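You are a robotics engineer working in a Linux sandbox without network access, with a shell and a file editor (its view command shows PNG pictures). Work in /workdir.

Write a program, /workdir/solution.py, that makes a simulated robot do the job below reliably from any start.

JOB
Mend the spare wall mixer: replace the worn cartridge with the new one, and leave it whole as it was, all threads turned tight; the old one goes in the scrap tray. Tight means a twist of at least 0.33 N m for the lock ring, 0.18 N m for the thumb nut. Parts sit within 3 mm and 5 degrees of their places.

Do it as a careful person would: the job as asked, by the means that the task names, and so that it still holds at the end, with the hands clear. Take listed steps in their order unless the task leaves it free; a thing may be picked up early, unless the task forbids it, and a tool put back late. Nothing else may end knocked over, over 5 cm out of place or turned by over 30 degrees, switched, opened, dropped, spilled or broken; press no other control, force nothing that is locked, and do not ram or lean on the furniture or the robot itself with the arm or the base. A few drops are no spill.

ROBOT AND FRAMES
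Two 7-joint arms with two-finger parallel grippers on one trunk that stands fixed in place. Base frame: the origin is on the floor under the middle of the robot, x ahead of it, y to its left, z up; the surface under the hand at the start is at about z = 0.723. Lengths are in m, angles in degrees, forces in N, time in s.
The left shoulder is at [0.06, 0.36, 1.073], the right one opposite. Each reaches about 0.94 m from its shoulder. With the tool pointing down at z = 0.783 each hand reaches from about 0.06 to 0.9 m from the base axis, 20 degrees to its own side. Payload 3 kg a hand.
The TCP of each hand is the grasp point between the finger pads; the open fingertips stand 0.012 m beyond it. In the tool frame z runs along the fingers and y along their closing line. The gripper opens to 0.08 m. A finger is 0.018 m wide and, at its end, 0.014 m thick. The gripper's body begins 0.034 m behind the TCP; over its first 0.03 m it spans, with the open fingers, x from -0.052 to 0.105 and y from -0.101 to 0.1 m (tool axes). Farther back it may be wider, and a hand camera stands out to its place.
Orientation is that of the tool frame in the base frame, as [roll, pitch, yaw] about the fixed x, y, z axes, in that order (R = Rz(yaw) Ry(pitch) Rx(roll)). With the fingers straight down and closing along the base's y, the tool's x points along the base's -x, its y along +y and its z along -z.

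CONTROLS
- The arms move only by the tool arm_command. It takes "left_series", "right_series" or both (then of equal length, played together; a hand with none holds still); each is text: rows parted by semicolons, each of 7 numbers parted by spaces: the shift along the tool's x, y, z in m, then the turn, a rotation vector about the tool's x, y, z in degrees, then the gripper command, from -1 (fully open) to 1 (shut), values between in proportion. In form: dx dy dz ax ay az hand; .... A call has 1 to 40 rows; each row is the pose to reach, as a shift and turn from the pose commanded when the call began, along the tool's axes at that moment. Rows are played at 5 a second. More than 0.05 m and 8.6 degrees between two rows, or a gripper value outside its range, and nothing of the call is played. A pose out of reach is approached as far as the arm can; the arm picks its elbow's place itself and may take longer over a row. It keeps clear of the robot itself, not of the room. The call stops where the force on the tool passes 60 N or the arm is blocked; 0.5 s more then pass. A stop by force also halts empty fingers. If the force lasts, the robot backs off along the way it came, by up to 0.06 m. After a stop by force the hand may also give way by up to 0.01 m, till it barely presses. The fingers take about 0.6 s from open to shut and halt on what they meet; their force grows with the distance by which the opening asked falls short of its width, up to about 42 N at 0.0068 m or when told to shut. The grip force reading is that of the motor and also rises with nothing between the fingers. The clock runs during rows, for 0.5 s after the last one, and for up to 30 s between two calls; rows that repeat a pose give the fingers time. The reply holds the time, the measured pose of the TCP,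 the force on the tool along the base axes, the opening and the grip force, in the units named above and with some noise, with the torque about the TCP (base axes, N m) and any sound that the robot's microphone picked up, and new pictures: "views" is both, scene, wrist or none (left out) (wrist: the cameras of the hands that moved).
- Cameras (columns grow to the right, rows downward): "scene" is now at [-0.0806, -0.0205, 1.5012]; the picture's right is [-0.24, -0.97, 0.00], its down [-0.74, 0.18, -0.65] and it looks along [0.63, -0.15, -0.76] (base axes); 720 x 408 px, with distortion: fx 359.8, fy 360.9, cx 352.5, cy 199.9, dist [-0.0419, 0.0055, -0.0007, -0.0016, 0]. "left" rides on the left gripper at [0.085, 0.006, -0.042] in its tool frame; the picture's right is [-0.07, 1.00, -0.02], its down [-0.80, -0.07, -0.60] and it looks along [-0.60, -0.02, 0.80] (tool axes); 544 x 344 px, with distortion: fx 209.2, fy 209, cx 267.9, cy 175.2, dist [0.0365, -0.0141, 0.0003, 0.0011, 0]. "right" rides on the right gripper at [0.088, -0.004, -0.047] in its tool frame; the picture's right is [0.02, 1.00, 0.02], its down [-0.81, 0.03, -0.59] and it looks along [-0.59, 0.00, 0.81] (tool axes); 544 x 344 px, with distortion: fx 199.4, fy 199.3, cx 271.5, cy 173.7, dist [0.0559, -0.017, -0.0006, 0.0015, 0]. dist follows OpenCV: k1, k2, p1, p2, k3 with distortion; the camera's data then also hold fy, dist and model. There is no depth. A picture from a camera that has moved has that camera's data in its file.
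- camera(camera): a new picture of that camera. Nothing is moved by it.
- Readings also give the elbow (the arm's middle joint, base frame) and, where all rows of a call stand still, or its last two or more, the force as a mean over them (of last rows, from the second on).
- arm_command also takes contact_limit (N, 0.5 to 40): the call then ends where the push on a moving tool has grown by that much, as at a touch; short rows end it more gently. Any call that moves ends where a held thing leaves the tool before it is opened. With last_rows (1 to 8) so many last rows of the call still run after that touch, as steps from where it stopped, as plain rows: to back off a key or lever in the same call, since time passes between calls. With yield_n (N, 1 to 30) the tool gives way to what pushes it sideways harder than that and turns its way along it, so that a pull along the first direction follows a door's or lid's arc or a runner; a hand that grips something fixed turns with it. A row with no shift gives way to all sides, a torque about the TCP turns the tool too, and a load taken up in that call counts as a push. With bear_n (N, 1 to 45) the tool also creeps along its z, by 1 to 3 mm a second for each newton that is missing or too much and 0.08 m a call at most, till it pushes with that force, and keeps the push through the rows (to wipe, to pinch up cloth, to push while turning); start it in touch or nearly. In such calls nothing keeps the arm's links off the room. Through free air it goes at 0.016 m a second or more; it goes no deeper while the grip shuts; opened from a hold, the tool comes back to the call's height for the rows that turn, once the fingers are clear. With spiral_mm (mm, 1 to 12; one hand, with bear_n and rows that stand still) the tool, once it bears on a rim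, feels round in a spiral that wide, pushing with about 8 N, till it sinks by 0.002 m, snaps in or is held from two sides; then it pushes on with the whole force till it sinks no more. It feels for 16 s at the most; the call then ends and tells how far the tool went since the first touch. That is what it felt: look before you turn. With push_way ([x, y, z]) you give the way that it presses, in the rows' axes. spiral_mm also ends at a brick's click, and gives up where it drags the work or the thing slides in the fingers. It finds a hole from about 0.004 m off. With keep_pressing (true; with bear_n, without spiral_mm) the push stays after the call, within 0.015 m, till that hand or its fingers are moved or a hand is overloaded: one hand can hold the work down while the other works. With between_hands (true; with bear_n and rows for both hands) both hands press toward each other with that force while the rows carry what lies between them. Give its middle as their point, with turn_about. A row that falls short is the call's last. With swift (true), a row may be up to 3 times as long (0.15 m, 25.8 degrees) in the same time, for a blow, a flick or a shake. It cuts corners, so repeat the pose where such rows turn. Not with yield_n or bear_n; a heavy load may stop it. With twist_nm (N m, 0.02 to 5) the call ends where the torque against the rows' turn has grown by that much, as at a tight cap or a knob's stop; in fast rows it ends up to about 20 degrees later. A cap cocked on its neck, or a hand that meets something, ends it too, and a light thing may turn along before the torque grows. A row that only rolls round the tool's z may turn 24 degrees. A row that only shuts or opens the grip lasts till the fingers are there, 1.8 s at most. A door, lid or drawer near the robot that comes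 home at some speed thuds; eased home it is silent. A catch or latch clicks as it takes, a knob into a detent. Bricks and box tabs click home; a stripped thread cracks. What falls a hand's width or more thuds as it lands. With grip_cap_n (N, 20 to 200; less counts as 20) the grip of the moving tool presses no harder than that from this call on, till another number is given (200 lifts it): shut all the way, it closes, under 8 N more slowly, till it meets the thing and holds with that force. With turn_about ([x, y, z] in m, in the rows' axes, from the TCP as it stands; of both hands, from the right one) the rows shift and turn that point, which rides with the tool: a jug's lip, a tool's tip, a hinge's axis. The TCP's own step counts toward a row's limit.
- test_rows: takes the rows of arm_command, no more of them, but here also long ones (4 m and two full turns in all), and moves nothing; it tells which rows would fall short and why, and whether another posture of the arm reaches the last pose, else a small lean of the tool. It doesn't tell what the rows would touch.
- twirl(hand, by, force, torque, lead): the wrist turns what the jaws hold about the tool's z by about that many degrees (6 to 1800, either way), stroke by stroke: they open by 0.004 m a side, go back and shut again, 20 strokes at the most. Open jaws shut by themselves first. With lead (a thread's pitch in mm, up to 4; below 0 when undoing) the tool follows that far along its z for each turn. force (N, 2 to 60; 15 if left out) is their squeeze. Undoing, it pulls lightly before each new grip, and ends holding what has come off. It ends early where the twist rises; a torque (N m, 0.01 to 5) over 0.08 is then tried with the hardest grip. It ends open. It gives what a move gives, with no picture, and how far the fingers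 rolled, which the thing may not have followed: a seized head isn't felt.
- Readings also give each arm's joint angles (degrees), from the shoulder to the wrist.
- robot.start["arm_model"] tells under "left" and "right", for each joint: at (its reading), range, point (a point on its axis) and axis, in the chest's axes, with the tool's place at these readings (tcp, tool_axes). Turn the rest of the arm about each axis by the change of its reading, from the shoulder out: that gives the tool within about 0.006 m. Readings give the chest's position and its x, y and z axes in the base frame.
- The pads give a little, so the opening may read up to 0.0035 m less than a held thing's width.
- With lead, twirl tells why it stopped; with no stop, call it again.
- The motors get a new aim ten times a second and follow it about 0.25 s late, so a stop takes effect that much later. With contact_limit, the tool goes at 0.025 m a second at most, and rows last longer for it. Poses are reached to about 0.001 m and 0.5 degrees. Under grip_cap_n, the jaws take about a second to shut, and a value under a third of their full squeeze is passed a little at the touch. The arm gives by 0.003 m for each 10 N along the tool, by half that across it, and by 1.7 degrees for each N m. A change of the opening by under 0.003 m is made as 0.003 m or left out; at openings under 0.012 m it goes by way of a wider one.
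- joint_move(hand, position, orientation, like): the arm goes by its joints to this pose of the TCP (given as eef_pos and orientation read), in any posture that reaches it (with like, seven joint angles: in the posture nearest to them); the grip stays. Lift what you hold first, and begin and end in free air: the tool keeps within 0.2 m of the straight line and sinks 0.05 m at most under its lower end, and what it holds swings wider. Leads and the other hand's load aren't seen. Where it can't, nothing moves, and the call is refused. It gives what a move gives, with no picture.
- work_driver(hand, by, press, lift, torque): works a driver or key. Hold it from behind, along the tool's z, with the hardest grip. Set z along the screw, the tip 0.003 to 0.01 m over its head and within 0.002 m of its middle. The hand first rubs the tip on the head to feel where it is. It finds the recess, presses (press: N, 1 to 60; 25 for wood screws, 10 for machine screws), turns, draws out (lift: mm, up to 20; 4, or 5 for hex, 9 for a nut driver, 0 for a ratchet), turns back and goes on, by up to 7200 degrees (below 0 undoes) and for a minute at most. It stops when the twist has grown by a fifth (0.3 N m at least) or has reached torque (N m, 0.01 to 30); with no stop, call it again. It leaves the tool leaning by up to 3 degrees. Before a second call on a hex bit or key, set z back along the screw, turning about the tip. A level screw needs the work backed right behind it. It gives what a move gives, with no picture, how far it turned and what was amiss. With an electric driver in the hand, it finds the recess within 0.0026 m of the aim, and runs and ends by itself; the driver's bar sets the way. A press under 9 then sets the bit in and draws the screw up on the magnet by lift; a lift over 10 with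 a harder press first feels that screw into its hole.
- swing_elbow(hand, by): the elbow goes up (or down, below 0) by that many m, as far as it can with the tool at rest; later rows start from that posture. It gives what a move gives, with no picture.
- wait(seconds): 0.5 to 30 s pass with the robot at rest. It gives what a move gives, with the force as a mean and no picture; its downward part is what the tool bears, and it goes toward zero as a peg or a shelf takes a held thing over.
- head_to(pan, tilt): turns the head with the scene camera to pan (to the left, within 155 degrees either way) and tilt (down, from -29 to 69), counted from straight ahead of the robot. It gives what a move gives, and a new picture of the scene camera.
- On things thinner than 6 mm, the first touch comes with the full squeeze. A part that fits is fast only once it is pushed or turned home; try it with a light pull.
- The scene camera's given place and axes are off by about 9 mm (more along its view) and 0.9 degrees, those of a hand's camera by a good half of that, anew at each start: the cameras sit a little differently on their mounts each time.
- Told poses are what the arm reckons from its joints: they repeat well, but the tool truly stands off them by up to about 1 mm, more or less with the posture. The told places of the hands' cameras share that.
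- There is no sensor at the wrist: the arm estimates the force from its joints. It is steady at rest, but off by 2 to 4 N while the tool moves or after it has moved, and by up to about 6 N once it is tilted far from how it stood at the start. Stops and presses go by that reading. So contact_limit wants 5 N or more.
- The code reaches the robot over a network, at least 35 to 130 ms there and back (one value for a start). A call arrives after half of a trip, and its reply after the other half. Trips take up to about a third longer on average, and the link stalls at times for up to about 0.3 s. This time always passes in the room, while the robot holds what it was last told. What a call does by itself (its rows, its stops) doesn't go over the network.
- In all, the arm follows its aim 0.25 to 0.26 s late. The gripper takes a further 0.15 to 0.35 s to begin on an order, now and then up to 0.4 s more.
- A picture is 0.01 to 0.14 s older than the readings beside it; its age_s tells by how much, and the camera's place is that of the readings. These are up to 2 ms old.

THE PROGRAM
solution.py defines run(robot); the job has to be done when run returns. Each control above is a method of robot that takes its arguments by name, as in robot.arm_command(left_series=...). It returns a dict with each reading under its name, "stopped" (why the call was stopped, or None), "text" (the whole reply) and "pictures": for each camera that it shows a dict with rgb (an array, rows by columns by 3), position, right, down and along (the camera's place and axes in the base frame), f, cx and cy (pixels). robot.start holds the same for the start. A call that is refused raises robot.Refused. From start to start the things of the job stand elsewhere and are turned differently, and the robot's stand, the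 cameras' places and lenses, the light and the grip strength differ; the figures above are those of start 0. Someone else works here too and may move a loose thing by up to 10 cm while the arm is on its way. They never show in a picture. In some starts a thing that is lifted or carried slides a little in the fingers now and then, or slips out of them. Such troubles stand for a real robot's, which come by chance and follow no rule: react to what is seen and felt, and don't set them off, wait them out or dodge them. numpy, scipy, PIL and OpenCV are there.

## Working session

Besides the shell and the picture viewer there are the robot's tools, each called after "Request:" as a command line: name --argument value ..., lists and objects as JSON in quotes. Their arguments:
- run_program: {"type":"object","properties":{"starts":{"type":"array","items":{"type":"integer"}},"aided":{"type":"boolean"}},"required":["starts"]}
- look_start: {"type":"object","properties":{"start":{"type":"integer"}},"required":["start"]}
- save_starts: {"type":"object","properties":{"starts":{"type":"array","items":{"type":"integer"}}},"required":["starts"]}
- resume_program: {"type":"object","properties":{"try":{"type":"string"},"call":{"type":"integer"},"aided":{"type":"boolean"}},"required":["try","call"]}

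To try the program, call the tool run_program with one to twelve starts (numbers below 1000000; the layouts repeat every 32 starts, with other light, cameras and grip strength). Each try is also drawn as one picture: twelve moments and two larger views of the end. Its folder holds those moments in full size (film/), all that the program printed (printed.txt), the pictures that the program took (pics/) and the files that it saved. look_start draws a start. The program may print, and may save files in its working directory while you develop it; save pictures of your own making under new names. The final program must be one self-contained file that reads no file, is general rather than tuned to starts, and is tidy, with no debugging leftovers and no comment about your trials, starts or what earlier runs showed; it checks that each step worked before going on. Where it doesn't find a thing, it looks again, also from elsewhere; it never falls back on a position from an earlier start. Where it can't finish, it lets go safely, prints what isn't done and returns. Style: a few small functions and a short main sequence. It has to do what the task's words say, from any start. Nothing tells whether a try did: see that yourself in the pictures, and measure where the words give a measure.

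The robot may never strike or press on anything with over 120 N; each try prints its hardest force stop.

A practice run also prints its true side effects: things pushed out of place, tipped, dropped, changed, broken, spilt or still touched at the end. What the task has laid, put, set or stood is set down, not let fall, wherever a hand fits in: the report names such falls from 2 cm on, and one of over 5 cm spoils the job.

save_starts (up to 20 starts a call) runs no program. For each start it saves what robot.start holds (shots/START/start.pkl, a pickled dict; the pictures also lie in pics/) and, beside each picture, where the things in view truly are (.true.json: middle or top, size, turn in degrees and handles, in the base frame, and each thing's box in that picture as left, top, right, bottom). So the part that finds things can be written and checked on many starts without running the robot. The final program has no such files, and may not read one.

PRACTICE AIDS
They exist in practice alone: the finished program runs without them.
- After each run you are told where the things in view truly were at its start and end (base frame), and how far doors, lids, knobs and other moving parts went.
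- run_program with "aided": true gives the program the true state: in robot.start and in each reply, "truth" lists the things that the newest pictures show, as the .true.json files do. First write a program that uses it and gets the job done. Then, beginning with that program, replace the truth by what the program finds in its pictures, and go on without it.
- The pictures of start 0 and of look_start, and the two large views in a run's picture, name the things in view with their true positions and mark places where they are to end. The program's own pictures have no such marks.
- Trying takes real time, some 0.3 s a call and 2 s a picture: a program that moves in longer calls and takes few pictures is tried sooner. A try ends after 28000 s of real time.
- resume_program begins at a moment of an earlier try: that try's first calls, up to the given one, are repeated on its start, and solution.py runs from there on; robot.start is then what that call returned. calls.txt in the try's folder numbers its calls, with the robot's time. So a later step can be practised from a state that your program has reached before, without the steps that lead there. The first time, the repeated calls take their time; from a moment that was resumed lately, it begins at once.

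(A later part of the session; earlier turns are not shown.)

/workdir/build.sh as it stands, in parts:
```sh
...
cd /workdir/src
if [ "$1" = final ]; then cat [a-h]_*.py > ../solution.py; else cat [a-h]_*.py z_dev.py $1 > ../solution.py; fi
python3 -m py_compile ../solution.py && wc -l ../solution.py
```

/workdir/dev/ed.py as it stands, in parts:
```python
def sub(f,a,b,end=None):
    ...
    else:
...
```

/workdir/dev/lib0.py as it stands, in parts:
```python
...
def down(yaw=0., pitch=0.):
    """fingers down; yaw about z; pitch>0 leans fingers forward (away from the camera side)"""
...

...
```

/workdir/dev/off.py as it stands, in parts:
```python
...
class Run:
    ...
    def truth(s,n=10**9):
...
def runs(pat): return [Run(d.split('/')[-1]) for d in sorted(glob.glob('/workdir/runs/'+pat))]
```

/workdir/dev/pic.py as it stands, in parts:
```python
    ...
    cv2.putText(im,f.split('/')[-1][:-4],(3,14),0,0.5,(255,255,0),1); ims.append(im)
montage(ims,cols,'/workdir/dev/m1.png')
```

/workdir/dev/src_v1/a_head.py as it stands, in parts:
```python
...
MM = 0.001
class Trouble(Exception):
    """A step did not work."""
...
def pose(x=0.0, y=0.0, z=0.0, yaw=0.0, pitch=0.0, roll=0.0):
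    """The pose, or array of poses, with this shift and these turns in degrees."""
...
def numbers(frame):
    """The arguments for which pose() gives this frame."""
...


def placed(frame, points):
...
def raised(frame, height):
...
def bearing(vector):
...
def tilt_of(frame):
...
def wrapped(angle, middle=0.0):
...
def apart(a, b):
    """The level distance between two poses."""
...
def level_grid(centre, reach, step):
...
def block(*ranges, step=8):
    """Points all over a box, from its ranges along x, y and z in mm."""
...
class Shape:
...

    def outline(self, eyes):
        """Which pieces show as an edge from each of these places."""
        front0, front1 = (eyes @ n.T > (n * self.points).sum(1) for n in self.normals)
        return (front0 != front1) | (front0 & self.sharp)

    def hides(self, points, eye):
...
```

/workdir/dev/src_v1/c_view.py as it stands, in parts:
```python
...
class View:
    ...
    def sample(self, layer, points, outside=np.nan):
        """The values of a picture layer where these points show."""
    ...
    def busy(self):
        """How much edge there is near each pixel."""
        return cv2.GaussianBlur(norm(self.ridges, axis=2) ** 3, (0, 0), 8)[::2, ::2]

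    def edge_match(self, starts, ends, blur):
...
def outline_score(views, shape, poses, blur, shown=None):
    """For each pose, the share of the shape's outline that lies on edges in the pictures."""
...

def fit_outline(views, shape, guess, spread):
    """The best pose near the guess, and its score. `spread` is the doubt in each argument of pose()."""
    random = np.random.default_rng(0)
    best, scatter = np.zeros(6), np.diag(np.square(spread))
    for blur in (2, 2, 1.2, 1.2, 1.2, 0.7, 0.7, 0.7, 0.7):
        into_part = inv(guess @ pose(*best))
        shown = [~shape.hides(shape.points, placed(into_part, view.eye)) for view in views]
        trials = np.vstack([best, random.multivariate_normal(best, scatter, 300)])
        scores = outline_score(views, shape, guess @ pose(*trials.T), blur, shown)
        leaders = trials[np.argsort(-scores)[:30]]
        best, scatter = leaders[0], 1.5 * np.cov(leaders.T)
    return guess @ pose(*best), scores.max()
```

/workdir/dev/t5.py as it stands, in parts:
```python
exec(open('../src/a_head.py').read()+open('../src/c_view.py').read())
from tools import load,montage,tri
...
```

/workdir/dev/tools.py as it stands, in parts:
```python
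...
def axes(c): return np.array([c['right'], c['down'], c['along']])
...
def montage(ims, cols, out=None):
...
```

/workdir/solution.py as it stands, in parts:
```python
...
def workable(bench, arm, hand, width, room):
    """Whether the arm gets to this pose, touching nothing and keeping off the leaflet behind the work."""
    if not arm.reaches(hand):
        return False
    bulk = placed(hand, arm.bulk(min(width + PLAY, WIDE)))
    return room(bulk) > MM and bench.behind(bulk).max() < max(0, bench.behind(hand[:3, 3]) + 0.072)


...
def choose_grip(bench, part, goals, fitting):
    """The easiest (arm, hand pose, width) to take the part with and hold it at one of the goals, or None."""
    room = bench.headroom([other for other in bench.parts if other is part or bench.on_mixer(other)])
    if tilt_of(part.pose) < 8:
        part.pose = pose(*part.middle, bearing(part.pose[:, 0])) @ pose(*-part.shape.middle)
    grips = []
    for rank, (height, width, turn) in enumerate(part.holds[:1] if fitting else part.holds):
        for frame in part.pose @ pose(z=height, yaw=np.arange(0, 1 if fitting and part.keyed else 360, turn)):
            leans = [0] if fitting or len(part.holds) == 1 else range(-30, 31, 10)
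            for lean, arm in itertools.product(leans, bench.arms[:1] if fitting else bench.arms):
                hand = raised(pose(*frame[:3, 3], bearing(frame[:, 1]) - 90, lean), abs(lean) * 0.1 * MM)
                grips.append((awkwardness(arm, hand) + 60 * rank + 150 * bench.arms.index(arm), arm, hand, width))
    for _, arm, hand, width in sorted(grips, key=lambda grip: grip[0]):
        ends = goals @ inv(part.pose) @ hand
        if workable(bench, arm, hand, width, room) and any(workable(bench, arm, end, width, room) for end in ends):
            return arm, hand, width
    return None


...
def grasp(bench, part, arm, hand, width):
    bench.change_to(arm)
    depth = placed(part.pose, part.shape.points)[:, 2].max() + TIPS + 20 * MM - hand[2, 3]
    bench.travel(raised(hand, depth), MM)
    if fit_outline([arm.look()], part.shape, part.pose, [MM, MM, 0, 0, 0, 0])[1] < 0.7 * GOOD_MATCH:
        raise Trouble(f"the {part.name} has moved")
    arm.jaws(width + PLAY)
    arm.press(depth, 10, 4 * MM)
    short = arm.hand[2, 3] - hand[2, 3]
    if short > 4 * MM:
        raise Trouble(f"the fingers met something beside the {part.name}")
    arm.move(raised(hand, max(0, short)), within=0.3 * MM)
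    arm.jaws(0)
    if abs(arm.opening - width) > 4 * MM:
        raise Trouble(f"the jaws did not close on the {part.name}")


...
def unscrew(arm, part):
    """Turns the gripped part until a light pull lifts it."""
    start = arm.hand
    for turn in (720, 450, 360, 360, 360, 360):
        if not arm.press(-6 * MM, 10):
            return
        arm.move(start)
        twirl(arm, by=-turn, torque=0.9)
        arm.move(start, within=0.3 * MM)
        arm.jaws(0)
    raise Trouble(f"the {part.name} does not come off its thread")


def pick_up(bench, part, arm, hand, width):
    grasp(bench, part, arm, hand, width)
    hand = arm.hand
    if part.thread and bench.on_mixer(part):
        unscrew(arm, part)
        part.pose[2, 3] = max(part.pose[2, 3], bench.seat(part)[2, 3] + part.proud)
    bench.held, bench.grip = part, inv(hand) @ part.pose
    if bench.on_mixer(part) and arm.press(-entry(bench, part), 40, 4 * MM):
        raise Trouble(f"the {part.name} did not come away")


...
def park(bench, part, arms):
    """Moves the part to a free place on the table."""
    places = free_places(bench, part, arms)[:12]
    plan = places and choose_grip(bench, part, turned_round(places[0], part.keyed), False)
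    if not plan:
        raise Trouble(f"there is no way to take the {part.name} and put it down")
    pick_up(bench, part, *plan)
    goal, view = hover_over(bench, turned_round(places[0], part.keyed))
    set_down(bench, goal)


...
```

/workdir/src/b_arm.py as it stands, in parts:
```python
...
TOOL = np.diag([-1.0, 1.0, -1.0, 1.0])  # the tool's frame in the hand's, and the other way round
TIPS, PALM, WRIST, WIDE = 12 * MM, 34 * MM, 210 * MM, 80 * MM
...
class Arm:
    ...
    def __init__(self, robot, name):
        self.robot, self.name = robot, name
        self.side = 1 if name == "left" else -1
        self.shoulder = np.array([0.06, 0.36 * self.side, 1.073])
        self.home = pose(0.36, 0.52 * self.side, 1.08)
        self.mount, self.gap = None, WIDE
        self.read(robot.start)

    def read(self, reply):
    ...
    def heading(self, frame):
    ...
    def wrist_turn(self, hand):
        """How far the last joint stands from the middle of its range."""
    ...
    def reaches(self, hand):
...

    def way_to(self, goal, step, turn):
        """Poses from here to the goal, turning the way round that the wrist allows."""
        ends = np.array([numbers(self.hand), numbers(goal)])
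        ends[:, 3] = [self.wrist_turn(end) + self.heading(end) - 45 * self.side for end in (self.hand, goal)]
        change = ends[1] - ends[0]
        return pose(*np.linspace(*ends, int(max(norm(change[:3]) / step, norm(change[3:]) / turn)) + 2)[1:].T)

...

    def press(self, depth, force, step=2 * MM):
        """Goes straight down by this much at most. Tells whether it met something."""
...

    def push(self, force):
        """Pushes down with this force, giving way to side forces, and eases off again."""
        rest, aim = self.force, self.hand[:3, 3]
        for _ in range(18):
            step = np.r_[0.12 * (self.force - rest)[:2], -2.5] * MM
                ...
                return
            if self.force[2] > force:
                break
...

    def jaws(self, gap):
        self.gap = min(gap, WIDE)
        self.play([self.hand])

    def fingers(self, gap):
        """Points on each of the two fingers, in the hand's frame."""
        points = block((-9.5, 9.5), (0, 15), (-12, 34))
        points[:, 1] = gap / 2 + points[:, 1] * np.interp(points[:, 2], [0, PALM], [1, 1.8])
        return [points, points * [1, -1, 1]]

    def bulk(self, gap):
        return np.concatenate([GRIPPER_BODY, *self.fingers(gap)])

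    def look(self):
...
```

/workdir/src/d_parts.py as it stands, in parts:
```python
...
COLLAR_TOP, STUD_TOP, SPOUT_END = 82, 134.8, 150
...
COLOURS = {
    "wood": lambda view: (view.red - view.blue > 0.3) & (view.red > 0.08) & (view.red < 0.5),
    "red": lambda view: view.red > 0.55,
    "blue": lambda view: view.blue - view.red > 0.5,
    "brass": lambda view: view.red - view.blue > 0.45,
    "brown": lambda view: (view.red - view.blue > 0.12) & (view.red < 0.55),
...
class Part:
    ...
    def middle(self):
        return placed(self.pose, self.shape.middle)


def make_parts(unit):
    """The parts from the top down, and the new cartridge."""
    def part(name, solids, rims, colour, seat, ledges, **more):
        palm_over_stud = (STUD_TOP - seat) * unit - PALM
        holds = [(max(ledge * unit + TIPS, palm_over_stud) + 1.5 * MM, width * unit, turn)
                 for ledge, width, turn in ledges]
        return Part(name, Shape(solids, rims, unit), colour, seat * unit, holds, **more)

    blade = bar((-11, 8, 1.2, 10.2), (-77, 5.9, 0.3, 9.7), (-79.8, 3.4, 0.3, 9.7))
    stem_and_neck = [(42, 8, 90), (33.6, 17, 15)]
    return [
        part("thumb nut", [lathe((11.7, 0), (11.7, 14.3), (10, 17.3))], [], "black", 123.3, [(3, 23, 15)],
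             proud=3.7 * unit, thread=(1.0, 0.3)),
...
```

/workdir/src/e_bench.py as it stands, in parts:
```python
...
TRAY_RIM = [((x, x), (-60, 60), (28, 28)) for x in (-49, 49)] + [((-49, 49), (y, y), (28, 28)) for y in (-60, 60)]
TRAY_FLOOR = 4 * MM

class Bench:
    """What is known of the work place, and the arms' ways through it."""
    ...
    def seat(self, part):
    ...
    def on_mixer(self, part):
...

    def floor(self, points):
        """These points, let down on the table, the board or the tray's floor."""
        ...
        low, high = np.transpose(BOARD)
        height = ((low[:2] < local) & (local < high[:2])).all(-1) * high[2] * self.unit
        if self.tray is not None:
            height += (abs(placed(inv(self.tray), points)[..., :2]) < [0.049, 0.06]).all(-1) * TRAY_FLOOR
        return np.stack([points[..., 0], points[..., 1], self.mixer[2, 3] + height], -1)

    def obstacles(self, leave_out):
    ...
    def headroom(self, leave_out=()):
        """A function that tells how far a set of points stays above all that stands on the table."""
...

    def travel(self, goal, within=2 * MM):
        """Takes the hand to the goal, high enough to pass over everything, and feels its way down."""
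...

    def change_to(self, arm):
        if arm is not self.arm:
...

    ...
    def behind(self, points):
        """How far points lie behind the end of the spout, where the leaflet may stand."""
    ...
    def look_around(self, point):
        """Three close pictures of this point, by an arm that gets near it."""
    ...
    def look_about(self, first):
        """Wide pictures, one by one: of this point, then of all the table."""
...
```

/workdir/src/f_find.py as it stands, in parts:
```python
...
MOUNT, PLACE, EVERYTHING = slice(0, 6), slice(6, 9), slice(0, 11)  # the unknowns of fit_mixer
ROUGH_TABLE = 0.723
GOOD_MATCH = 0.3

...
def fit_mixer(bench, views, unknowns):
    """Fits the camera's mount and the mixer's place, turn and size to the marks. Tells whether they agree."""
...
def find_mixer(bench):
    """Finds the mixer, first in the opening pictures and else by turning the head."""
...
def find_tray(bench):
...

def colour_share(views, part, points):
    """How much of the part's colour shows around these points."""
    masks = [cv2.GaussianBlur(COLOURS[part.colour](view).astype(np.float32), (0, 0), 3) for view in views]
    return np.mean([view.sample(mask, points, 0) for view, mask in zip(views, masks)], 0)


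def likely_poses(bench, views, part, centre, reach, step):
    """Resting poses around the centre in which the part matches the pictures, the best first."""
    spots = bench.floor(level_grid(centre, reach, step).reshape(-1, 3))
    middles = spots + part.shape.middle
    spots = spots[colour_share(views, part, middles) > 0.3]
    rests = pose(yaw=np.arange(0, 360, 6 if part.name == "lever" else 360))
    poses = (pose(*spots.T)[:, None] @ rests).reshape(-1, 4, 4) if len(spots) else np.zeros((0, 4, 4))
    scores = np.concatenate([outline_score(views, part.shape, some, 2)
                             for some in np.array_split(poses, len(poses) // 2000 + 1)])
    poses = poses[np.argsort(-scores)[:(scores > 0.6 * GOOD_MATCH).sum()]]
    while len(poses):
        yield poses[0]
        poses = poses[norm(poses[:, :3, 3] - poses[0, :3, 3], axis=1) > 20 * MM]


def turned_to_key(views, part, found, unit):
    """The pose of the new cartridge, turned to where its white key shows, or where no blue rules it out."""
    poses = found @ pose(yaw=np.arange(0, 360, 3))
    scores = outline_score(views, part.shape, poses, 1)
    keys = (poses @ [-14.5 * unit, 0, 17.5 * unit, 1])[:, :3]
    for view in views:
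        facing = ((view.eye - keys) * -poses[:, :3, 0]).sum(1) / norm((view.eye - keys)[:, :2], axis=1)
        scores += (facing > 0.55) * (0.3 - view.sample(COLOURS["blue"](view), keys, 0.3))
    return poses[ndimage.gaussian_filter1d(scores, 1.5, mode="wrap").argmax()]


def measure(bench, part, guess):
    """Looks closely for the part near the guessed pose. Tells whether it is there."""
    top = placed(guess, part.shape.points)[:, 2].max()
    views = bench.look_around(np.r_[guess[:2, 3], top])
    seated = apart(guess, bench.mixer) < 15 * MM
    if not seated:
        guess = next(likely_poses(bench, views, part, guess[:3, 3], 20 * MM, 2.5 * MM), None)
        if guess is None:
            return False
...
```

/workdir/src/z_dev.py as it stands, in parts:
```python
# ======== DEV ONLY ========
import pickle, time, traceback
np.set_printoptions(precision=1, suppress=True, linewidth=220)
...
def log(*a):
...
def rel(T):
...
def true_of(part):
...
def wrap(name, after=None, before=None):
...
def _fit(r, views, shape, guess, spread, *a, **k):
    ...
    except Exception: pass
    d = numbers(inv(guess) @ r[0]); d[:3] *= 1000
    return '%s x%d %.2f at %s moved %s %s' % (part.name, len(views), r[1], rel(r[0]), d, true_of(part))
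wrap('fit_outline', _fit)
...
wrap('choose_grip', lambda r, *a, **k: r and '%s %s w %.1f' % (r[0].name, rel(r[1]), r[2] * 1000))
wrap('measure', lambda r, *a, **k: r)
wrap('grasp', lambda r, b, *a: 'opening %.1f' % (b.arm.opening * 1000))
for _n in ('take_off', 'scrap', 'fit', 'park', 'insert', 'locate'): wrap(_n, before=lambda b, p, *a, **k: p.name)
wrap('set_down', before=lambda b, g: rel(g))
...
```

```bash
cd /workdir && cat > /tmp/e2.py <<'EOF'
import sys; sys.path.insert(0,'/workdir/dev')
from ed import sub
sub('a_head.py','''    def outline(self, eyes):''','''    def resting(self, frame):
        """The pose, turned like this frame, in which the shape touches z = 0 with its middle over the origin."""
        return pose(*-placed(frame, self.middle)[:2], -placed(frame, self.points)[:, 2].min()) @ frame

    def outline(self, eyes):''')
sub('b_arm.py','self.mount, self.gap = None, WIDE','self.mount, self.gap, self.holding = None, WIDE, 0.0  # holding: the width that the jaws shut on')
sub('b_arm.py','    def way_to','''    def way_to(self, goal):
        """The numbers of poses from here to the goal, turning the way round that the wrist allows."""
        ends = np.array([numbers(self.hand), numbers(goal)])
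        ends[:, 3] = [self.wrist_turn(end) + self.heading(end) - 45 * self.side for end in (self.hand, goal)]
        change = ends[1] - ends[0]
        return np.linspace(*ends, int(max(norm(change[:3]) / (5 * MM), norm(change[3:]) / 3)) + 2)

    def series(self, hands):
        steps = TOOL @ inv(self.hand) @ hands @ TOOL
        turns = Rotation.from_matrix(steps[:, :3, :3]).as_rotvec(degrees=True)
        rows = [[*step[:3, 3], *turn, 1 - 2 * self.gap / WIDE] for step, turn in zip(steps, turns)]
        return {f"{self.name}_series": "; ".join(" ".join(f"{value:.5f}" for value in row) for row in rows)}

    def play(self, hands, **options):
        stopped = self.read(self.robot.arm_command(**self.series(hands), **options))
        if "left the tool" in str(stopped) or self.opening < self.holding - 5 * MM:
            self.holding = 0.0
            raise Trouble("the part slipped out of the fingers")
        return stopped

    def follow(self, way, step):
        """Goes along this way through free air, by `step` a row at most."""
        legs = np.diff(way, axis=0, prepend=way[:1])
        rows = np.maximum(norm(legs[:, :3], axis=1) / step, norm(legs[:, 3:], axis=1) / 7.5).cumsum()
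        ticks = np.linspace(0, rows[-1], int(rows[-1]) + 2)[1:]
        hands = pose(*(np.interp(ticks, rows, column) for column in way.T))
        for first in range(0, len(hands), 22):
            if self.play(hands[first:first + 22]):
                raise Trouble(f"something stopped the {self.name} arm")

    def move(self, goal, step=35 * MM):
        self.follow(self.way_to(goal), step)

    def settle(self, goal, within):
        """Makes good what the hand is short of a pose close by."""
        for _ in range(3):
            self.move(goal)
            miss = numbers(inv(goal) @ self.hand)
            if norm(miss[:3]) < within:
                break
        if norm(miss[:3]) > within + 3 * MM or norm(miss[3:]) > 3:
            raise Trouble(f"the {self.name} arm falls short")

''','    def press')
sub('b_arm.py','''        for _ in range(18):''','''        for _ in range(20):''')
sub('b_arm.py','''            if self.force[2] > force:''','''            if self.force[2] - rest[2] > force:''')
sub('b_arm.py','    def jaws','''    def jaws(self, gap):
        self.gap, self.holding = min(gap, WIDE), 0.0
        self.play([self.hand])
        self.holding = self.opening if gap == 0 else 0.0

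    def twirl(self, **settings):
        """Turns what is between the jaws, and tells why that ended early, if it did."""
        stopped = self.read(self.robot.twirl(hand=self.name, force=40, **settings))
        self.gap, self.holding = self.opening, 0.0
        return stopped

''','    def fingers')
sub('c_view.py','def fit_outline','''def fit_outline(views, shape, guess, spread):
    """The best pose near the guess, and its score. `spread` is the doubt in each argument of pose(), in level axes."""
    random = np.random.default_rng(0)
    pivot = pose(*placed(guess, shape.middle), bearing(guess[:, 1]) - 90)
    offset = inv(pivot) @ guess
    best, scatter = np.zeros(6), np.diag(np.square(spread))
    for blur in (2, 2, 1.2, 1.2, 1.2, 0.7, 0.7, 0.7, 0.7):
        shown = [~shape.hides(shape.points, placed(inv(guess), view.eye)) for view in views]
        trials = np.vstack([best, random.multivariate_normal(best, scatter, 300)])
        scores = outline_score(views, shape, pivot @ pose(*trials.T) @ offset, blur, shown)
        leaders = trials[np.argsort(-scores)[:30]]
        best, scatter = leaders[0], 1.5 * np.cov(leaders.T)
        guess = pivot @ pose(*best) @ offset
    return guess, scores.max()


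''','')
sub('c_view.py','''        """How much edge there is near each pixel."""
        return cv2.GaussianBlur(norm(self.ridges, axis=2) ** 3, (0, 0), 8)[::2, ::2]
''','''        """Which pixels have clear edges near them."""
        edges = cv2.GaussianBlur(norm(self.ridges, axis=2) ** 3, (0, 0), 8)[::2, ::2]
        return ndimage.maximum_filter(edges, 25) > 0.03
''')
sub('d_parts.py','''        return placed(self.pose, self.shape.middle)
''','''        return placed(self.pose, self.shape.middle)

    @property
    def upright(self):
        return tilt_of(self.pose) < 30

    @cached_property
    def rests(self):
        """For each face that it may lie on, its poses on a level ground; the upright ones first."""
        if self.name == "lever":
            faces = [(pose(), 6), (pose(roll=180, pitch=-8), 6), *((pose(roll=roll, pitch=-5), 6) for roll in (90, -90))]
        else:
            faces = [(pose(), 360), (pose(pitch=90), 10), (pose(pitch=180), 360)][:2 if self.keyed else 3]
        return [pose(yaw=np.arange(0, 360, step)) @ self.shape.resting(face) for face, step in faces]
''')
sub('d_parts.py','''        holds = [(max(ledge * unit + TIPS, palm_over_stud) + 1.5 * MM, width * unit, turn)
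''','''        holds = [(max(ledge * unit + TIPS + 1.5 * MM, palm_over_stud), width * unit, turn)
''')
sub('e_bench.py','''    def floor(self, points):''','''    def over_tray(self, points):
        return self.tray is not None and (abs(placed(inv(self.tray), points)[..., :2]) < [0.049, 0.06]).all(-1)

    def floor(self, points):''')
sub('e_bench.py','''        height = ((low''','''        over_board = ((low[:2] < local) & (local < high[:2])).all(-1)
        height = over_board * high[2] * self.unit + self.over_tray(points) * TRAY_FLOOR
''','        return np.stack([points[..., 0]')
sub('e_bench.py','    def travel','''    def safe_heights(self, way, bulk):
        """For each pose of the way, how low the hand may be with these points on it."""
        room = self.headroom([self.held])
        return np.array([hand[2, 3] - room(placed(hand, bulk)) + CLEARANCE for hand in pose(*way.T)])

    def travel(self, goal):
        """Takes the empty hand to the goal, high enough to pass over everything, and feels its way down."""
        arm = self.arm
        level = self.safe_heights(arm.way_to(goal), arm.bulk(arm.opening)).max()
        if apart(arm.hand, goal) > 0.05:
            level = max(level, self.mixer[2, 3] + 0.11)
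        if arm.hand[2, 3] < level - MM:
            arm.move(raised(arm.hand, level - arm.hand[2, 3]), 15 * MM)
        if goal[2, 3] < level - MM:
            arm.move(raised(goal, level - goal[2, 3]))
            if arm.press(level - goal[2, 3], 12, 5 * MM):
                raise Trouble("the hand met something on its way down")
        arm.move(goal)

    def carry(self, goal):
        """Takes the held part to the goal, slowly and low over the table, so that it cannot fall far."""
        arm, points = self.arm, self.held.shape.points / MM
        load = placed(self.grip, block(*zip(points.min(0), points.max(0))))
        way = arm.way_to(goal @ inv(self.grip))
        heights = self.safe_heights(way, np.vstack([arm.bulk(arm.opening), load]))
        way = np.vstack([way[0], way])
        way[1:, 2] = ndimage.maximum_filter1d(np.maximum(heights, way[:, 2].min()), 5)
        arm.follow(way, 11 * MM)

''','    def change_to')
sub('e_bench.py','TRAY_FLOOR = 4 * MM','TRAY_FLOOR, CLEARANCE = 4 * MM, 15 * MM')
sub('f_find.py','GOOD_MATCH = 0.3','GOOD_MATCH = 0.25')
sub('f_find.py','def colour_share','''def colour_share(views, part, points):
    """How much of the part's colour shows around these points, where the table is not bare."""
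    masks = [(COLOURS[part.colour](view) & view.busy).astype(np.float32) for view in views]
    return np.mean([view.sample(cv2.GaussianBlur(mask, (0, 0), 3), points, 0) for view, mask in zip(views, masks)], 0)


def likely_poses(views, part, spots, rests):
    """Of these resting poses on these spots, the two that match the pictures best, with their scores."""
    spots = spots[colour_share(views, part, spots + placed(rests[0], part.shape.middle)) > 0.3]
    if not len(spots):
        return
    batches = np.array_split(pose(*spots.T), len(spots) * len(rests) // 2000 + 1)
    scores = np.concatenate([outline_score(views, part.shape, (some[:, None] @ rests).reshape(-1, 4, 4), 2)
                             for some in batches]).reshape(len(spots), -1)
    for _ in range(2):
        spot, rest = np.unravel_index(scores.argmax(), scores.shape)
        if scores[spot, rest] > 0.7 * GOOD_MATCH:
            yield pose(*spots[spot]) @ rests[rest], scores[spot, rest]
        scores[norm(spots - spots[spot], axis=1) < 20 * MM] = 0


def turned_to_key(views, part, found, unit):
    """The pose of the new cartridge, turned to where its white key shows, or where no blue rules it out."""
    poses = found @ pose(yaw=np.arange(0, 360, 3))
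    scores = outline_score(views, part.shape, poses, 1)
    keys = (poses @ [-14.5 * unit, 0, 17.5 * unit, 1])[:, :3]
    for view in views:
        facing = ((view.eye - keys) * -poses[:, :3, 0]).sum(1) / norm((view.eye - keys)[:, :2], axis=1)
        scores += (facing > 0.55) * (0.3 - view.sample(COLOURS["blue"](view), keys, 0.3))
    guess = poses[ndimage.gaussian_filter1d(scores, 1.5, mode="wrap").argmax()]
    return fit_outline(views, part.shape, guess, [MM, MM, 0, 3, 0, 0])[0]


def matches(bench, views, part, centre):
    """The fitted poses, with scores, of the part on the mixer and on each of its faces near the centre."""
    if apart(pose(*centre), bench.mixer) < 40 * MM:
        spots = raised(bench.seat(part), np.arange(0, entry(bench, part), MM))[:, :3, 3]
        for guess, _ in likely_poses(views, part, spots, pose(yaw=bearing(bench.mixer[:, 0])) @ part.rests[0]):
            yield fit_outline(views, part.shape, guess, [MM, MM, MM, 3 * part.keyed, 1, 1])
    spots = bench.floor(level_grid(centre, 20 * MM, 2.5 * MM).reshape(-1, 3))
    for rests in part.rests:
        fallen = rests is not part.rests[0]
        for guess, _ in likely_poses(views, part, spots, rests):
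            yield fit_outline(views, part.shape, guess, [MM, MM, fallen * MM, 3 * (len(rests) > 1), 3 * fallen, 0])


def measure(bench, part, guess):
    """Looks closely for the part near the guessed pose. Tells whether it is there."""
    centre = np.r_[placed(guess, part.shape.middle)[:2], placed(guess, part.shape.points)[:, 2].max()]
    views = bench.look_around(centre)
    found, score = max(matches(bench, views, part, centre), key=lambda match: match[1], default=(None, 0))
    if score < GOOD_MATCH:
        return False
    part.pose = found
    if part.colour == "blue" and part.upright and norm((found - bench.seat(part))[:3, 3]) > 4 * MM:
        part.pose = turned_to_key(views, part, found, bench.unit)
    return True


def locate(bench, part):
    """Finds the part: where it was left, or else anywhere on the table."""
    last = bench.mixer @ pose(y=-0.1) if part.pose is None else part.pose
    if part.pose is not None and measure(bench, part, part.pose):
        return
    part.pose = None
    for view in bench.look_about(last[:3, 3]):
        spots = bench.floor(level_grid(view.eye + 0.25 * view.axes[2], 0.26, 4 * MM).reshape(-1, 3))
        guesses = [guess for rests in part.rests for guess in likely_poses([view], part, spots, rests)]
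        if any(measure(bench, part, guess) for guess, _ in sorted(guesses, key=lambda guess: -guess[1])[:3]):
            return
    raise Trouble(f"the {part.name} is nowhere to be seen")


''','')
EOF
python3 /tmp/e2.py
cat > src/g_handle.py <<'EOF'
# ---------------------------------------------------------------- handling parts

PLAY = 20 * MM  # how much wider than a part the jaws open


def workable(bench, arm, hand, width, room):
    """Whether the arm gets to this pose, touching nothing and keeping off the leaflet behind the work."""
    if not arm.reaches(hand):
        return False
    bulk = placed(hand, arm.bulk(min(width + PLAY, WIDE)))
    return room(bulk) > 2 * MM and bench.behind(bulk).max() < max(0, bench.behind(hand[:3, 3]) + 0.072)


def upright_grips(part, fitting):
    """Hand poses around a standing part, each with the part's width and a drawback."""
    level = pose(*part.middle, bearing(part.pose[:, 0])) @ pose(*-part.shape.middle)
    for rank, (height, width, turn) in enumerate(part.holds[:1] if fitting else part.holds):
        for yaw in range(0, 1 if fitting and part.keyed else 360, turn):
            for lean in [0] if fitting or len(part.holds) == 1 else range(-30, 31, 10):
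                yield level @ pose(z=height + abs(lean) * 0.1 * MM, yaw=yaw, pitch=lean), width, 60 * rank


def fallen_grips(part):
    """Hand poses across the waist of a part that lies on another face, each with its width and a drawback."""
    waist = placed(part.pose, [0, 0, 0.47 * part.shape.points[:, 2].max()])
    waist[2] = max(waist[2], placed(part.pose, part.shape.points)[:, 2].min() + TIPS + 7 * MM)
    on_end = abs(part.pose[2, 0]) < 0.7
    for turn in range(0, 360, 30 if on_end and not part.keyed else 180):
        level = pose(*waist, bearing(part.pose[:, 0 if on_end else 2]) + turn)
        width = np.ptp(placed(inv(level) @ part.pose, part.shape.hulls[0].points)[:, 1])
        for hand in level @ pose(pitch=np.arange(-30, 51, 5)):
            if placed(inv(hand) @ part.pose, part.shape.points)[:, 2].max() < PALM - MM:
                yield hand, width, 0


def choose_grip(bench, part, goals, fitting=False):
    """The easiest (arm, hand pose, width) to take the part with and hold it at one of the goals, or None."""
    room = bench.headroom([other for other in bench.parts if other is part or bench.on_mixer(other)])
    grips = [(awkwardness(arm, hand) + drawback + 150 * bench.arms.index(arm), arm, hand, width)
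             for hand, width, drawback in (upright_grips(part, fitting) if part.upright else fallen_grips(part))
             for arm in (bench.arms[:1] if fitting else bench.arms)]
    for _, arm, hand, width in sorted(grips, key=lambda grip: grip[0]):
        ends = goals @ inv(part.pose) @ hand
        if workable(bench, arm, hand, width, room) and any(workable(bench, arm, end, width, room) for end in ends):
            return arm, hand, width
    return None


def awkwardness(arm, hand):
    return 4 * tilt_of(hand) + abs(wrapped(bearing(hand[:, 0]) - arm.heading(hand) / 2))


def easiest_goal(bench, goals):
    """The pose among these that the held part is put in most easily, or None."""
    arm, room = bench.arm, bench.headroom([part for part in bench.parts if part is bench.held or bench.on_mixer(part)])
    goals = [goal for goal in goals if workable(bench, arm, raised(goal @ inv(bench.grip), 5 * MM), arm.opening, room)]
    return min(goals, key=lambda goal: awkwardness(arm, goal @ inv(bench.grip)), default=None)


def turned_round(frame, keyed=False):
    return frame @ pose(yaw=np.arange(0, 360, 360 if keyed else 15))


def free_places(bench, part, arms, wanted=0.07):
    """Some places on the table before the mixer that these arms reach: near ones with the wanted room first."""
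    solid = cKDTree(bench.obstacles([part])[:, :2])
    places = []
    for x, y in itertools.product(np.arange(-0.24, 0.01, 0.02), np.arange(-0.3, 0.31, 0.02)):
        place = bench.mixer @ pose(x, y)
        room = solid.query(placed(place, part.shape.points)[:, :2])[0].min()
        if room > 0.04 and all(0.33 < norm(place[:2, 3] - arm.shoulder[:2]) < 0.72 for arm in arms):
            places.append((-min(room, wanted), np.hypot(x, y - 0.05), place))
    return [place for *_, place in sorted(places, key=lambda entry: entry[:2])[:40:10]]


def entry(bench, part):
    """How far above its seat the part meets the mixer."""
    return (COLLAR_TOP if len(part.holds) > 1 else STUD_TOP) * bench.unit - part.seat


def grasp(bench, part, arm, hand, width):
    bench.change_to(arm)
    above = raised(hand, placed(part.pose, part.shape.points)[:, 2].max() + TIPS + 20 * MM - hand[2, 3])
    bench.travel(above)
    arm.settle(above, MM)
    if not bench.on_mixer(part):
        if fit_outline([arm.look()], part.shape, part.pose, [MM, MM, 0, 0, 0, 0])[1] < 0.8 * GOOD_MATCH:
            raise Trouble(f"the {part.name} has moved")
    arm.jaws(width + PLAY)
    arm.press(arm.hand[2, 3] - hand[2, 3], 10, 4 * MM)
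    short = arm.hand[2, 3] - hand[2, 3]
    if short > 5 * MM:
        raise Trouble(f"the fingers met something beside the {part.name}")
    arm.settle(raised(hand, max(0, short)), 0.3 * MM)
    arm.jaws(0)
    if abs(arm.opening - width) > 4 * MM:
        raise Trouble(f"the jaws did not close on the {part.name}")


def unscrew(arm, part):
    """Turns the gripped part until a light pull lifts it."""
    start = arm.hand
    for turn in (360, 720, 360, 360, 360, 360):
        if not arm.press(-6 * MM, 10):
            return
        arm.move(start)
        arm.twirl(by=-turn, torque=0.9)
        arm.settle(start, 0.5 * MM)
        arm.jaws(0)
    raise Trouble(f"the {part.name} does not come off its thread")


def pick_up(bench, part, arm, hand, width):
    grasp(bench, part, arm, hand, width)
    hand, seated = arm.hand, bench.on_mixer(part)
    if seated and part.thread:
        unscrew(arm, part)
        part.pose[2, 3] = max(part.pose[2, 3], bench.seat(part)[2, 3] + part.proud)
    bench.held, bench.grip = part, inv(hand) @ part.pose
    if seated and arm.press(height_over_seat(bench) - entry(bench, part) - 5 * MM, 40, 4 * MM):
        raise Trouble(f"the {part.name} did not come away")


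def height_over_seat(bench):
    return (bench.arm.hand @ bench.grip - bench.seat(bench.held))[2, 3]


def let_go(bench):
    """Opens the jaws where they are and draws the hand up, making sure that nothing comes along."""
    arm = bench.arm
    if bench.held:
        bench.held.pose, bench.held = arm.hand @ bench.grip, None
    start, gap = arm.hand, arm.opening + PLAY / 2
    for _ in range(3):
        arm.jaws(gap)
        arm.press(arm.hand[2, 3] - start[2, 3] + 2 * MM, 6)  # strips off a light part that clings to a pad
        arm.jaws(gap + PLAY / 2)
        arm.move(raised(arm.hand, 70 * MM), 15 * MM)
        arm.jaws(0)
        if arm.opening < 3 * MM:
            break
    arm.jaws(WIDE)


def set_down(bench, goal):
    arm, into_tray = bench.arm, bench.over_tray(goal[:3, 3])
    bench.carry(raised(goal, 40 * MM if into_tray else CLEARANCE))
    bottom = (goal @ inv(bench.grip))[2, 3]
    arm.press(arm.hand[2, 3] - bottom + 5 * MM, 6)
    if arm.hand[2, 3] - bottom > CLEARANCE or apart(arm.hand @ bench.grip, goal) > CLEARANCE:
        raise Trouble(f"the {bench.held.name} does not get to its place")
    let_go(bench)


def shift(bench, part, goals):
    """Moves the part into one of these poses. Tells whether there was a way to."""
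    if plan := choose_grip(bench, part, goals):
        pick_up(bench, part, *plan)
        if (goal := easiest_goal(bench, goals)) is None:
            raise Trouble(f"the {part.name} cannot be put down in this grip")
        set_down(bench, goal)
    return bool(plan)


def as_it_lies(part):
    return pose() if part.upright else part.shape.resting(part.pose)


def park(bench, part, arms):
    """Moves the part to a free place on the table; a key or blade comes to face the robot."""
    places = free_places(bench, part, arms)
    if not any(shift(bench, part, turned_round(place, part.keyed and part.upright) @ as_it_lies(part))
               for place in places):
        raise Trouble(f"there is no way to take the {part.name} and put it down")


def tip_over(bench, part):
    """Turns a fallen part on to its next face, or else moves it to where there is room for that."""
    level = pose(yaw=bearing(part.pose[:, 0]) + 90 if part.name == "lever" else bearing(part.pose[:, 1]) - 90)
    tips = [(55, 0.04), (55, 0.05)] if part.name == "lever" else [(angle, 0) for angle in (80, 75, 70, 65)]
    places = free_places(bench, part, bench.arms[:1], 0.13)[:2]
    for (angle, height), place in itertools.product([*tips, (0, 0)], places):
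        tipped = min(level @ pose(pitch=[angle, -angle]) @ inv(level) @ part.pose, key=tilt_of)
        if shift(bench, part, turned_round(raised(place, height)) @ part.shape.resting(tipped)):
            return
    park(bench, part, bench.arms)


def free_hand(bench):
    """After a mishap: a part that is still held and not on the mixer goes on the table."""
    arm, part = bench.arm, bench.held
    if part and arm.holding:
        part.pose = arm.hand @ bench.grip
        if not bench.on_mixer(part) or height_over_seat(bench) > entry(bench, part) - 5 * MM:
            goals = [goal for place in free_places(bench, part, [arm]) for goal in turned_round(place)]
            if (goal := easiest_goal(bench, goals @ as_it_lies(part))) is None:
                raise Trouble(f"there is no room to put the {part.name} down")
            return set_down(bench, goal)
    let_go(bench)


EOF
cat > src/h_steps.py <<'EOF'
# ---------------------------------------------------------------- the job

def take_off(bench, part):
    locate(bench, part)
    if bench.on_mixer(part):
        park(bench, part, bench.arms[:1])


def scrap(bench, part):
    for _ in range(4):
        find_tray(bench)
        locate(bench, part)
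        if bench.over_tray(part.middle):
            return
        if not shift(bench, part, turned_round(raised(bench.tray, TRAY_FLOOR)) @ as_it_lies(part)):
            park(bench, part, bench.arms)
    raise Trouble(f"the {part.name} is not in the scrap tray")


def fetch(bench, part):
    """Takes the part in a grip for fitting, by way of the table if there is no such grip yet."""
    for _ in range(10):
        locate(bench, part)
        if not part.upright:
            tip_over(bench, part)
        elif plan := choose_grip(bench, part, turned_round(bench.seat(part), part.keyed), fitting=True):
            return pick_up(bench, part, *plan)
        else:
            park(bench, part, bench.arms)
    raise Trouble(f"no grip on the {part.name} serves")


def line_up(bench, part):
    """Brings the held part over the mixer, and looks where the two are by now. Gives the hand's pose at the seat."""
    arm, over = bench.arm, entry(bench, part) + CLEARANCE
    turn = pose() if part.keyed else pose(yaw=bearing(bench.grip[:, 0]))
    bench.carry(raised(bench.seat(part) @ turn, over))
    view, believed = arm.look(), arm.hand @ bench.grip
    fit_mixer(bench, [view], PLACE)
    found, score = fit_outline([view], part.shape, believed, [MM, MM, 3 * MM, 2 * part.keyed, 2, 0])
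    if score > GOOD_MATCH:
        slide = numbers(inv(believed) @ found)
        bench.grip = bench.grip @ pose(z=slide[2], yaw=slide[3] * (part.name == "lever"))
    return bench.seat(part) @ turn @ inv(bench.grip)


def insert(bench, part):
    """Lowers the held part on its seat, or on the start of its thread or push fit."""
    arm = bench.arm
    arm.settle(raised(line_up(bench, part), entry(bench, part) + 7 * MM), 0.2 * MM)
    for _ in range(4):
        arm.press(height_over_seat(bench) + 5 * MM, 7)
        if height_over_seat(bench) < part.proud + 5 * MM:
            return
        arm.play([arm.hand] * 3, bear_n=8, spiral_mm=3)
    raise Trouble(f"the {part.name} does not go down")


def tighten(bench, part):
    """Screws the part down in short bouts, so that the fingers stay deep and the palm clear of the stud."""
    arm, (pitch, torque), height = bench.arm, part.thread, part.holds[0][0]
    start = pose(*raised(bench.seat(part), height)[:3, 3], bearing(arm.hand[:, 0]))
    arm.jaws(arm.opening + PLAY / 2)
    bench.held, part.pose = None, bench.seat(part)
    arm.press(arm.hand[2, 3] - start[2, 3], 6)
    if part.seat + height + PALM < STUD_TOP * bench.unit + MM:
        arm.push(5)
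    start[2, 3] = arm.hand[2, 3] + 1.8 * MM
    for bout in range(12):
        arm.settle(start, 0.4 * MM)
        if stopped := arm.twirl(by=240, lead=pitch, torque=torque):
            if "rose to the torque" in stopped and bout >= 2:
                return
            break
    raise Trouble(f"the {part.name} does not run down its thread and turn tight")


def check_seat(bench, part):
    if not measure(bench, part, bench.seat(part)):
        raise Trouble(f"the {part.name} is not on the mixer")
    offset = inv(bench.seat(part)) @ part.pose
    if norm(offset[:2, 3]) > 3 * MM or not -5 * MM < offset[2, 3] < 3 * MM or tilt_of(offset) > 7:
        raise Trouble(f"the {part.name} does not sit right")


def fit(bench, part):
    fetch(bench, part)
    insert(bench, part)
    if part.thread:
        tighten(bench, part)
    elif part.proud:
        bench.arm.push(48)
    let_go(bench)
    check_seat(bench, part)


def persist(step, bench, *things):
    """Does a step, and after a mishap frees the hand and begins it anew."""
    for attempt in range(7):
        try:
            if attempt:
                free_hand(bench)
            return step(bench, *things)
        except Trouble as trouble:
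            last = trouble
            print(f"Setback: {trouble}.")
            if "nowhere" in str(trouble): break
    raise last


def run(robot):
    bench = Bench(robot)
    try:
        find_mixer(bench)
        *covers, worn, new = bench.parts = make_parts(bench.unit)
        for part in [*covers, worn]:
            part.pose = bench.seat(part)
        find_tray(bench)
        locate(bench, new)
        for part in covers:
            persist(take_off, bench, part)
        persist(scrap, bench, worn)
        for part in [new, *reversed(covers)]:
            persist(fit, bench, part)
    except Trouble as trouble:
        print(f"Not done: {trouble}.")
    bench.travel(bench.arm.home)
EOF
cat > /tmp/e3.py <<'EOF'
import sys; sys.path.insert(0,'/workdir/dev')
from ed import sub
sub('z_dev.py',"for _n in ('take_off', 'scrap', 'fit', 'park', 'insert', 'locate')","for _n in ('take_off', 'scrap', 'fit', 'park', 'insert', 'locate', 'tip_over')")
sub('z_dev.py',"    d = numbers(inv(guess) @ r[0]); d[:3] *= 1000\n    return '%s x%d %.2f at %s moved %s %s' % (part.name, len(views), r[1], rel(r[0]), d, true_of(part))",
"    return '%s x%d %.2f at %s tilt %.0f %s' % (part.name, len(views), r[1], rel(r[0]), tilt_of(r[0]), true_of(part))")
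sub('z_dev.py',"wrap('measure', lambda r, *a, **k: r)","wrap('measure', lambda r, b, p, g: r and 'MEASURED %s %s tilt %.0f %s' % (p.name, rel(p.pose), tilt_of(p.pose), true_of(p)))")
sub('z_dev.py',"import pickle, time, traceback","import pickle, time, traceback, warnings\nwarnings.simplefilter('ignore')")
EOF
python3 /tmp/e3.py; ./build.sh
```

```text
1203 ../solution.py
```

```bash
cd /workdir/dev && nproc && cat > t_match.py <<'EOF'
exec(open('/workdir/dev/off.py').read())
import re,warnings; warnings.simplefilter('ignore')
from multiprocessing import Pool
def cases(pat):
    out=[]
    for R in runs(pat):
        seen=set()
        for l in open(R.dir+'/log.txt'):
            m=re.search(r'^ *(\d+).*fit_outline -> ([a-z ]+) x3',l)
            if m and m[1] not in seen: seen.add(m[1]); out.append((R.name,int(m[1]),m[2]))
    return out
def one(c):
    R=Run(c[0]); n=c[1]; B=R.bench(n); part=[p for p in B.parts if p.name==c[2]][0]
    ns=[k for k in sorted(R.pics) if k<=n][-3:]; views=[R.view(k) for k in ns]; t=R.truth(n).get(part.name)
    if not t or t['n']!=n: return None
    t0=time.process_time()
    ms=list(matches(B,views,part,np.array(t['centre'])))
    ms.sort(key=lambda m:-m[1])
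    return '%s %d %s%s tilt %d: '%(c[0][:3]+c[0][9:].rjust(3),n,c[2][:9],' seat' if norm(np.array(t['centre'][:2])-B.mixer[:2,3])<0.045 else '',t['tilt'])+' '.join('%.2f/t%.0f/z%+.0f'%(s,tilt_of(f),1000*(placed(f,part.shape.points)[:,2].min()-t['foot_top_z'][0])) for f,s in ms[:4])+' (%.0fs)'%(time.process_time()-t0)
if __name__=='__main__':
    cs=[c for p in sys.argv[1].split(',') for c in cases(p) if len(sys.argv)<3 or sys.argv[2] in c[2]]
    cs.sort(key=lambda c:c[2])
    with Pool(4) as P:
        for r in P.imap(one,cs):
            if r: print(r)
EOF
OMP_NUM_THREADS=1 timeout 550 python3 t_match.py '022_start8,022_start22,022_start3'
python3 - <<'EOF'
exec(open('/workdir/dev/off.py').read())
ims=[]
for R in runs('022*'):
    n=[k for k in sorted(R.pics) if k>25][0]; v=R.view(n); im=v.rgb.copy(); im[~v.busy]*=[0.5,1,0.5]; ims.append((255*(im[::-1,::-1]/255)**.7).astype(np.uint8)[::2,::2])
montage(ims,3,'/workdir/dev/m1.png')
EOF
```

```text
2
022  8 133 cover sle seat tilt 0: 0.40/t2/z-1 0.17/t88/z-71 (3s)
022  8 371 cover sle tilt 0: 0.44/t0/z-0 0.32/t179/z-3 0.19/t93/z-6 0.16/t96/z-4 (3s)
022  8 398 cover sle seat tilt 0: 0.39/t2/z-3 0.17/t86/z-66 (3s)
022 22 168 cover sle seat tilt 0: 0.42/t1/z-1 (2s)
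022 22 447 cover sle tilt 0: 0.48/t0/z-0 0.25/t178/z-3 0.11/t89/z-3 (3s)
022 22 474 cover sle seat tilt 0: 0.40/t2/z-1 (2s)
022  3 122 cover sle seat tilt 0: 0.46/t1/z+0 (2s)
022  3 345 cover sle tilt 0: 0.56/t0/z+1 0.32/t179/z-2 0.16/t96/z-3 0.13/t92/z+1 (3s)
022  3 368 cover sle seat tilt 0: 0.46/t1/z+0 (2s)
022  8 101 lever seat tilt 0: 0.49/t3/z-2 0.18/t91/z-96 0.17/t160/z-119 0.15/t92/z-102 (14s)
022  8 407 lever tilt 0: 0.19/t76/z+0 0.17/t106/z-2 0.17/t171/z-5 0.16/t103/z-2 (22s)
022  8 440 lever seat tilt 3: 0.49/t3/z-1 0.20/t89/z-112 0.19/t102/z-98 0.18/t80/z-100 (15s)
022 22 138 lever seat tilt 0: 0.39/t1/z-1 0.17/t81/z-94 0.16/t82/z-96 0.15/t93/z-93 (11s)
022 22 485 lever tilt 0: 0.19/t0/z+0 0.14/t89/z+2 (18s)
022 22 511 lever seat tilt 3: 0.38/t3/z+0 0.17/t97/z-84 0.16/t164/z-84 0.14/t90/z-92 (11s)
022  3 92 lever seat tilt 3: 0.43/t4/z+0 0.22/t91/z-81 0.18/t94/z-86 0.15/t179/z-88 (15s)
022  3 398 lever tilt 0: 0.26/t98/z-1 0.26/t174/z-4 0.24/t71/z+2 0.16/t95/z-1 (19s)
022  3 425 lever seat tilt 3: 0.43/t4/z+0 0.25/t91/z-82 0.18/t78/z-86 0.18/t158/z-111 (15s)
022  8 163 lock ring seat tilt 0: 0.53/t1/z-2 0.19/t91/z-65 0.14/t4/z+25 (3s)
022  8 290 lock ring tilt 0: 0.58/t0/z-1 0.45/t179/z-2 0.21/t91/z-2 0.18/t92/z-3 (3s)
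022  8 318 lock ring seat tilt 0: 0.50/t1/z-3 0.18/t90/z-73 0.13/t6/z+25 (3s)
022  8 361 lock ring seat tilt 0: 0.52/t1/z-3 0.18/t90/z-68 0.15/t3/z+25 (3s)
022 22 198 lock ring seat tilt 0: 0.40/t1/z-2 0.15/t94/z-66 0.13/t82/z-64 (3s)
022 22 224 lock ring seat tilt 12: 0.43/t6/z+1 0.32/t23/z-6 0.20/t99/z-61 0.18/t102/z-65 (3s)
022 22 255 lock ring tilt 0: 0.57/t0/z-0 0.40/t180/z-1 0.18/t92/z-2 0.14/t98/z-2 (3s)
022 22 401 lock ring tilt 0: 0.50/t0/z+0 0.41/t180/z-1 0.16/t90/z-1 (3s)
022 22 427 lock ring seat tilt 0: 0.40/t1/z-2 0.16/t94/z-67 (2s)
022  3 152 lock ring seat tilt 0: 0.51/t1/z-1 0.16/t105/z-59 0.13/t90/z-59 (3s)
022  3 309 lock ring tilt 0: 0.61/t0/z+1 0.49/t179/z-0 0.20/t89/z+1 0.15/t92/z+1 (3s)
022  3 336 lock ring seat tilt 0: 0.50/t1/z-1 0.15/t85/z-62 0.14/t103/z-56 (3s)
022  8 40 new cartr tilt 0: 0.43/t0/z-1 0.08/t92/z-2 (4s)
022  8 237 new cartr tilt 0: 0.42/t0/z-1 (3s)
022  8 281 new cartr seat tilt 1: 0.47/t1/z+0 0.21/t1/z+8 (2s)
022 22 70 new cartr tilt 0: 0.36/t0/z-0 (3s)
022 22 292 new cartr tilt 0: 0.35/t0/z-0 (3s)
022 22 323 new cartr tilt 0: 0.30/t0/z-0 (3s)
022 22 349 new cartr tilt 0: 0.31/t0/z-0 (3s)
022 22 392 new cartr seat tilt 1: 0.36/t1/z+1 (1s)
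022  3 39 new cartr tilt 0: 0.43/t0/z+1 (2s)
022  3 230 new cartr tilt 0: 0.45/t0/z+1 (2s)
022  3 257 new cartr tilt 0: 0.42/t0/z+1 (2s)
022  3 300 new cartr seat tilt 1: 0.44/t1/z+1 (1s)
022  8 48 thumb nut seat tilt 0: 0.76/t1/z-3 (1s)
022  8 455 thumb nut tilt 0: 0.72/t0/z-1 0.62/t180/z-4 0.40/t86/z-6 (2s)
022  8 486 thumb nut seat tilt 0: 0.69/t1/z-2 (1s)
022 22 80 thumb nut seat tilt 0: 0.67/t1/z-1 (1s)
022 22 522 thumb nut tilt 0: 0.65/t0/z+0 0.61/t177/z-3 0.38/t97/z-5 (2s)
022 22 556 thumb nut seat tilt 0: 0.60/t1/z-1 0.19/t88/z-123 (1s)
022 22 595 thumb nut seat tilt 0: 0.64/t1/z-0 0.21/t95/z-111 (1s)
022  3 47 thumb nut seat tilt 0: 0.72/t1/z+0 (1s)
022  3 438 thumb nut tilt 0: 0.72/t0/z+1 0.64/t178/z-2 0.37/t99/z-3 (2s)
022  3 465 thumb nut seat tilt 0: 0.68/t1/z-0 (1s)
022  8 208 worn cart seat tilt 0: 0.41/t0/z-1 (4s)
022 22 263 worn cart seat tilt 4: 0.31/t5/z+0 (4s)
022  3 203 worn cart seat tilt 0: 0.41/t0/z+1 (4s)
```

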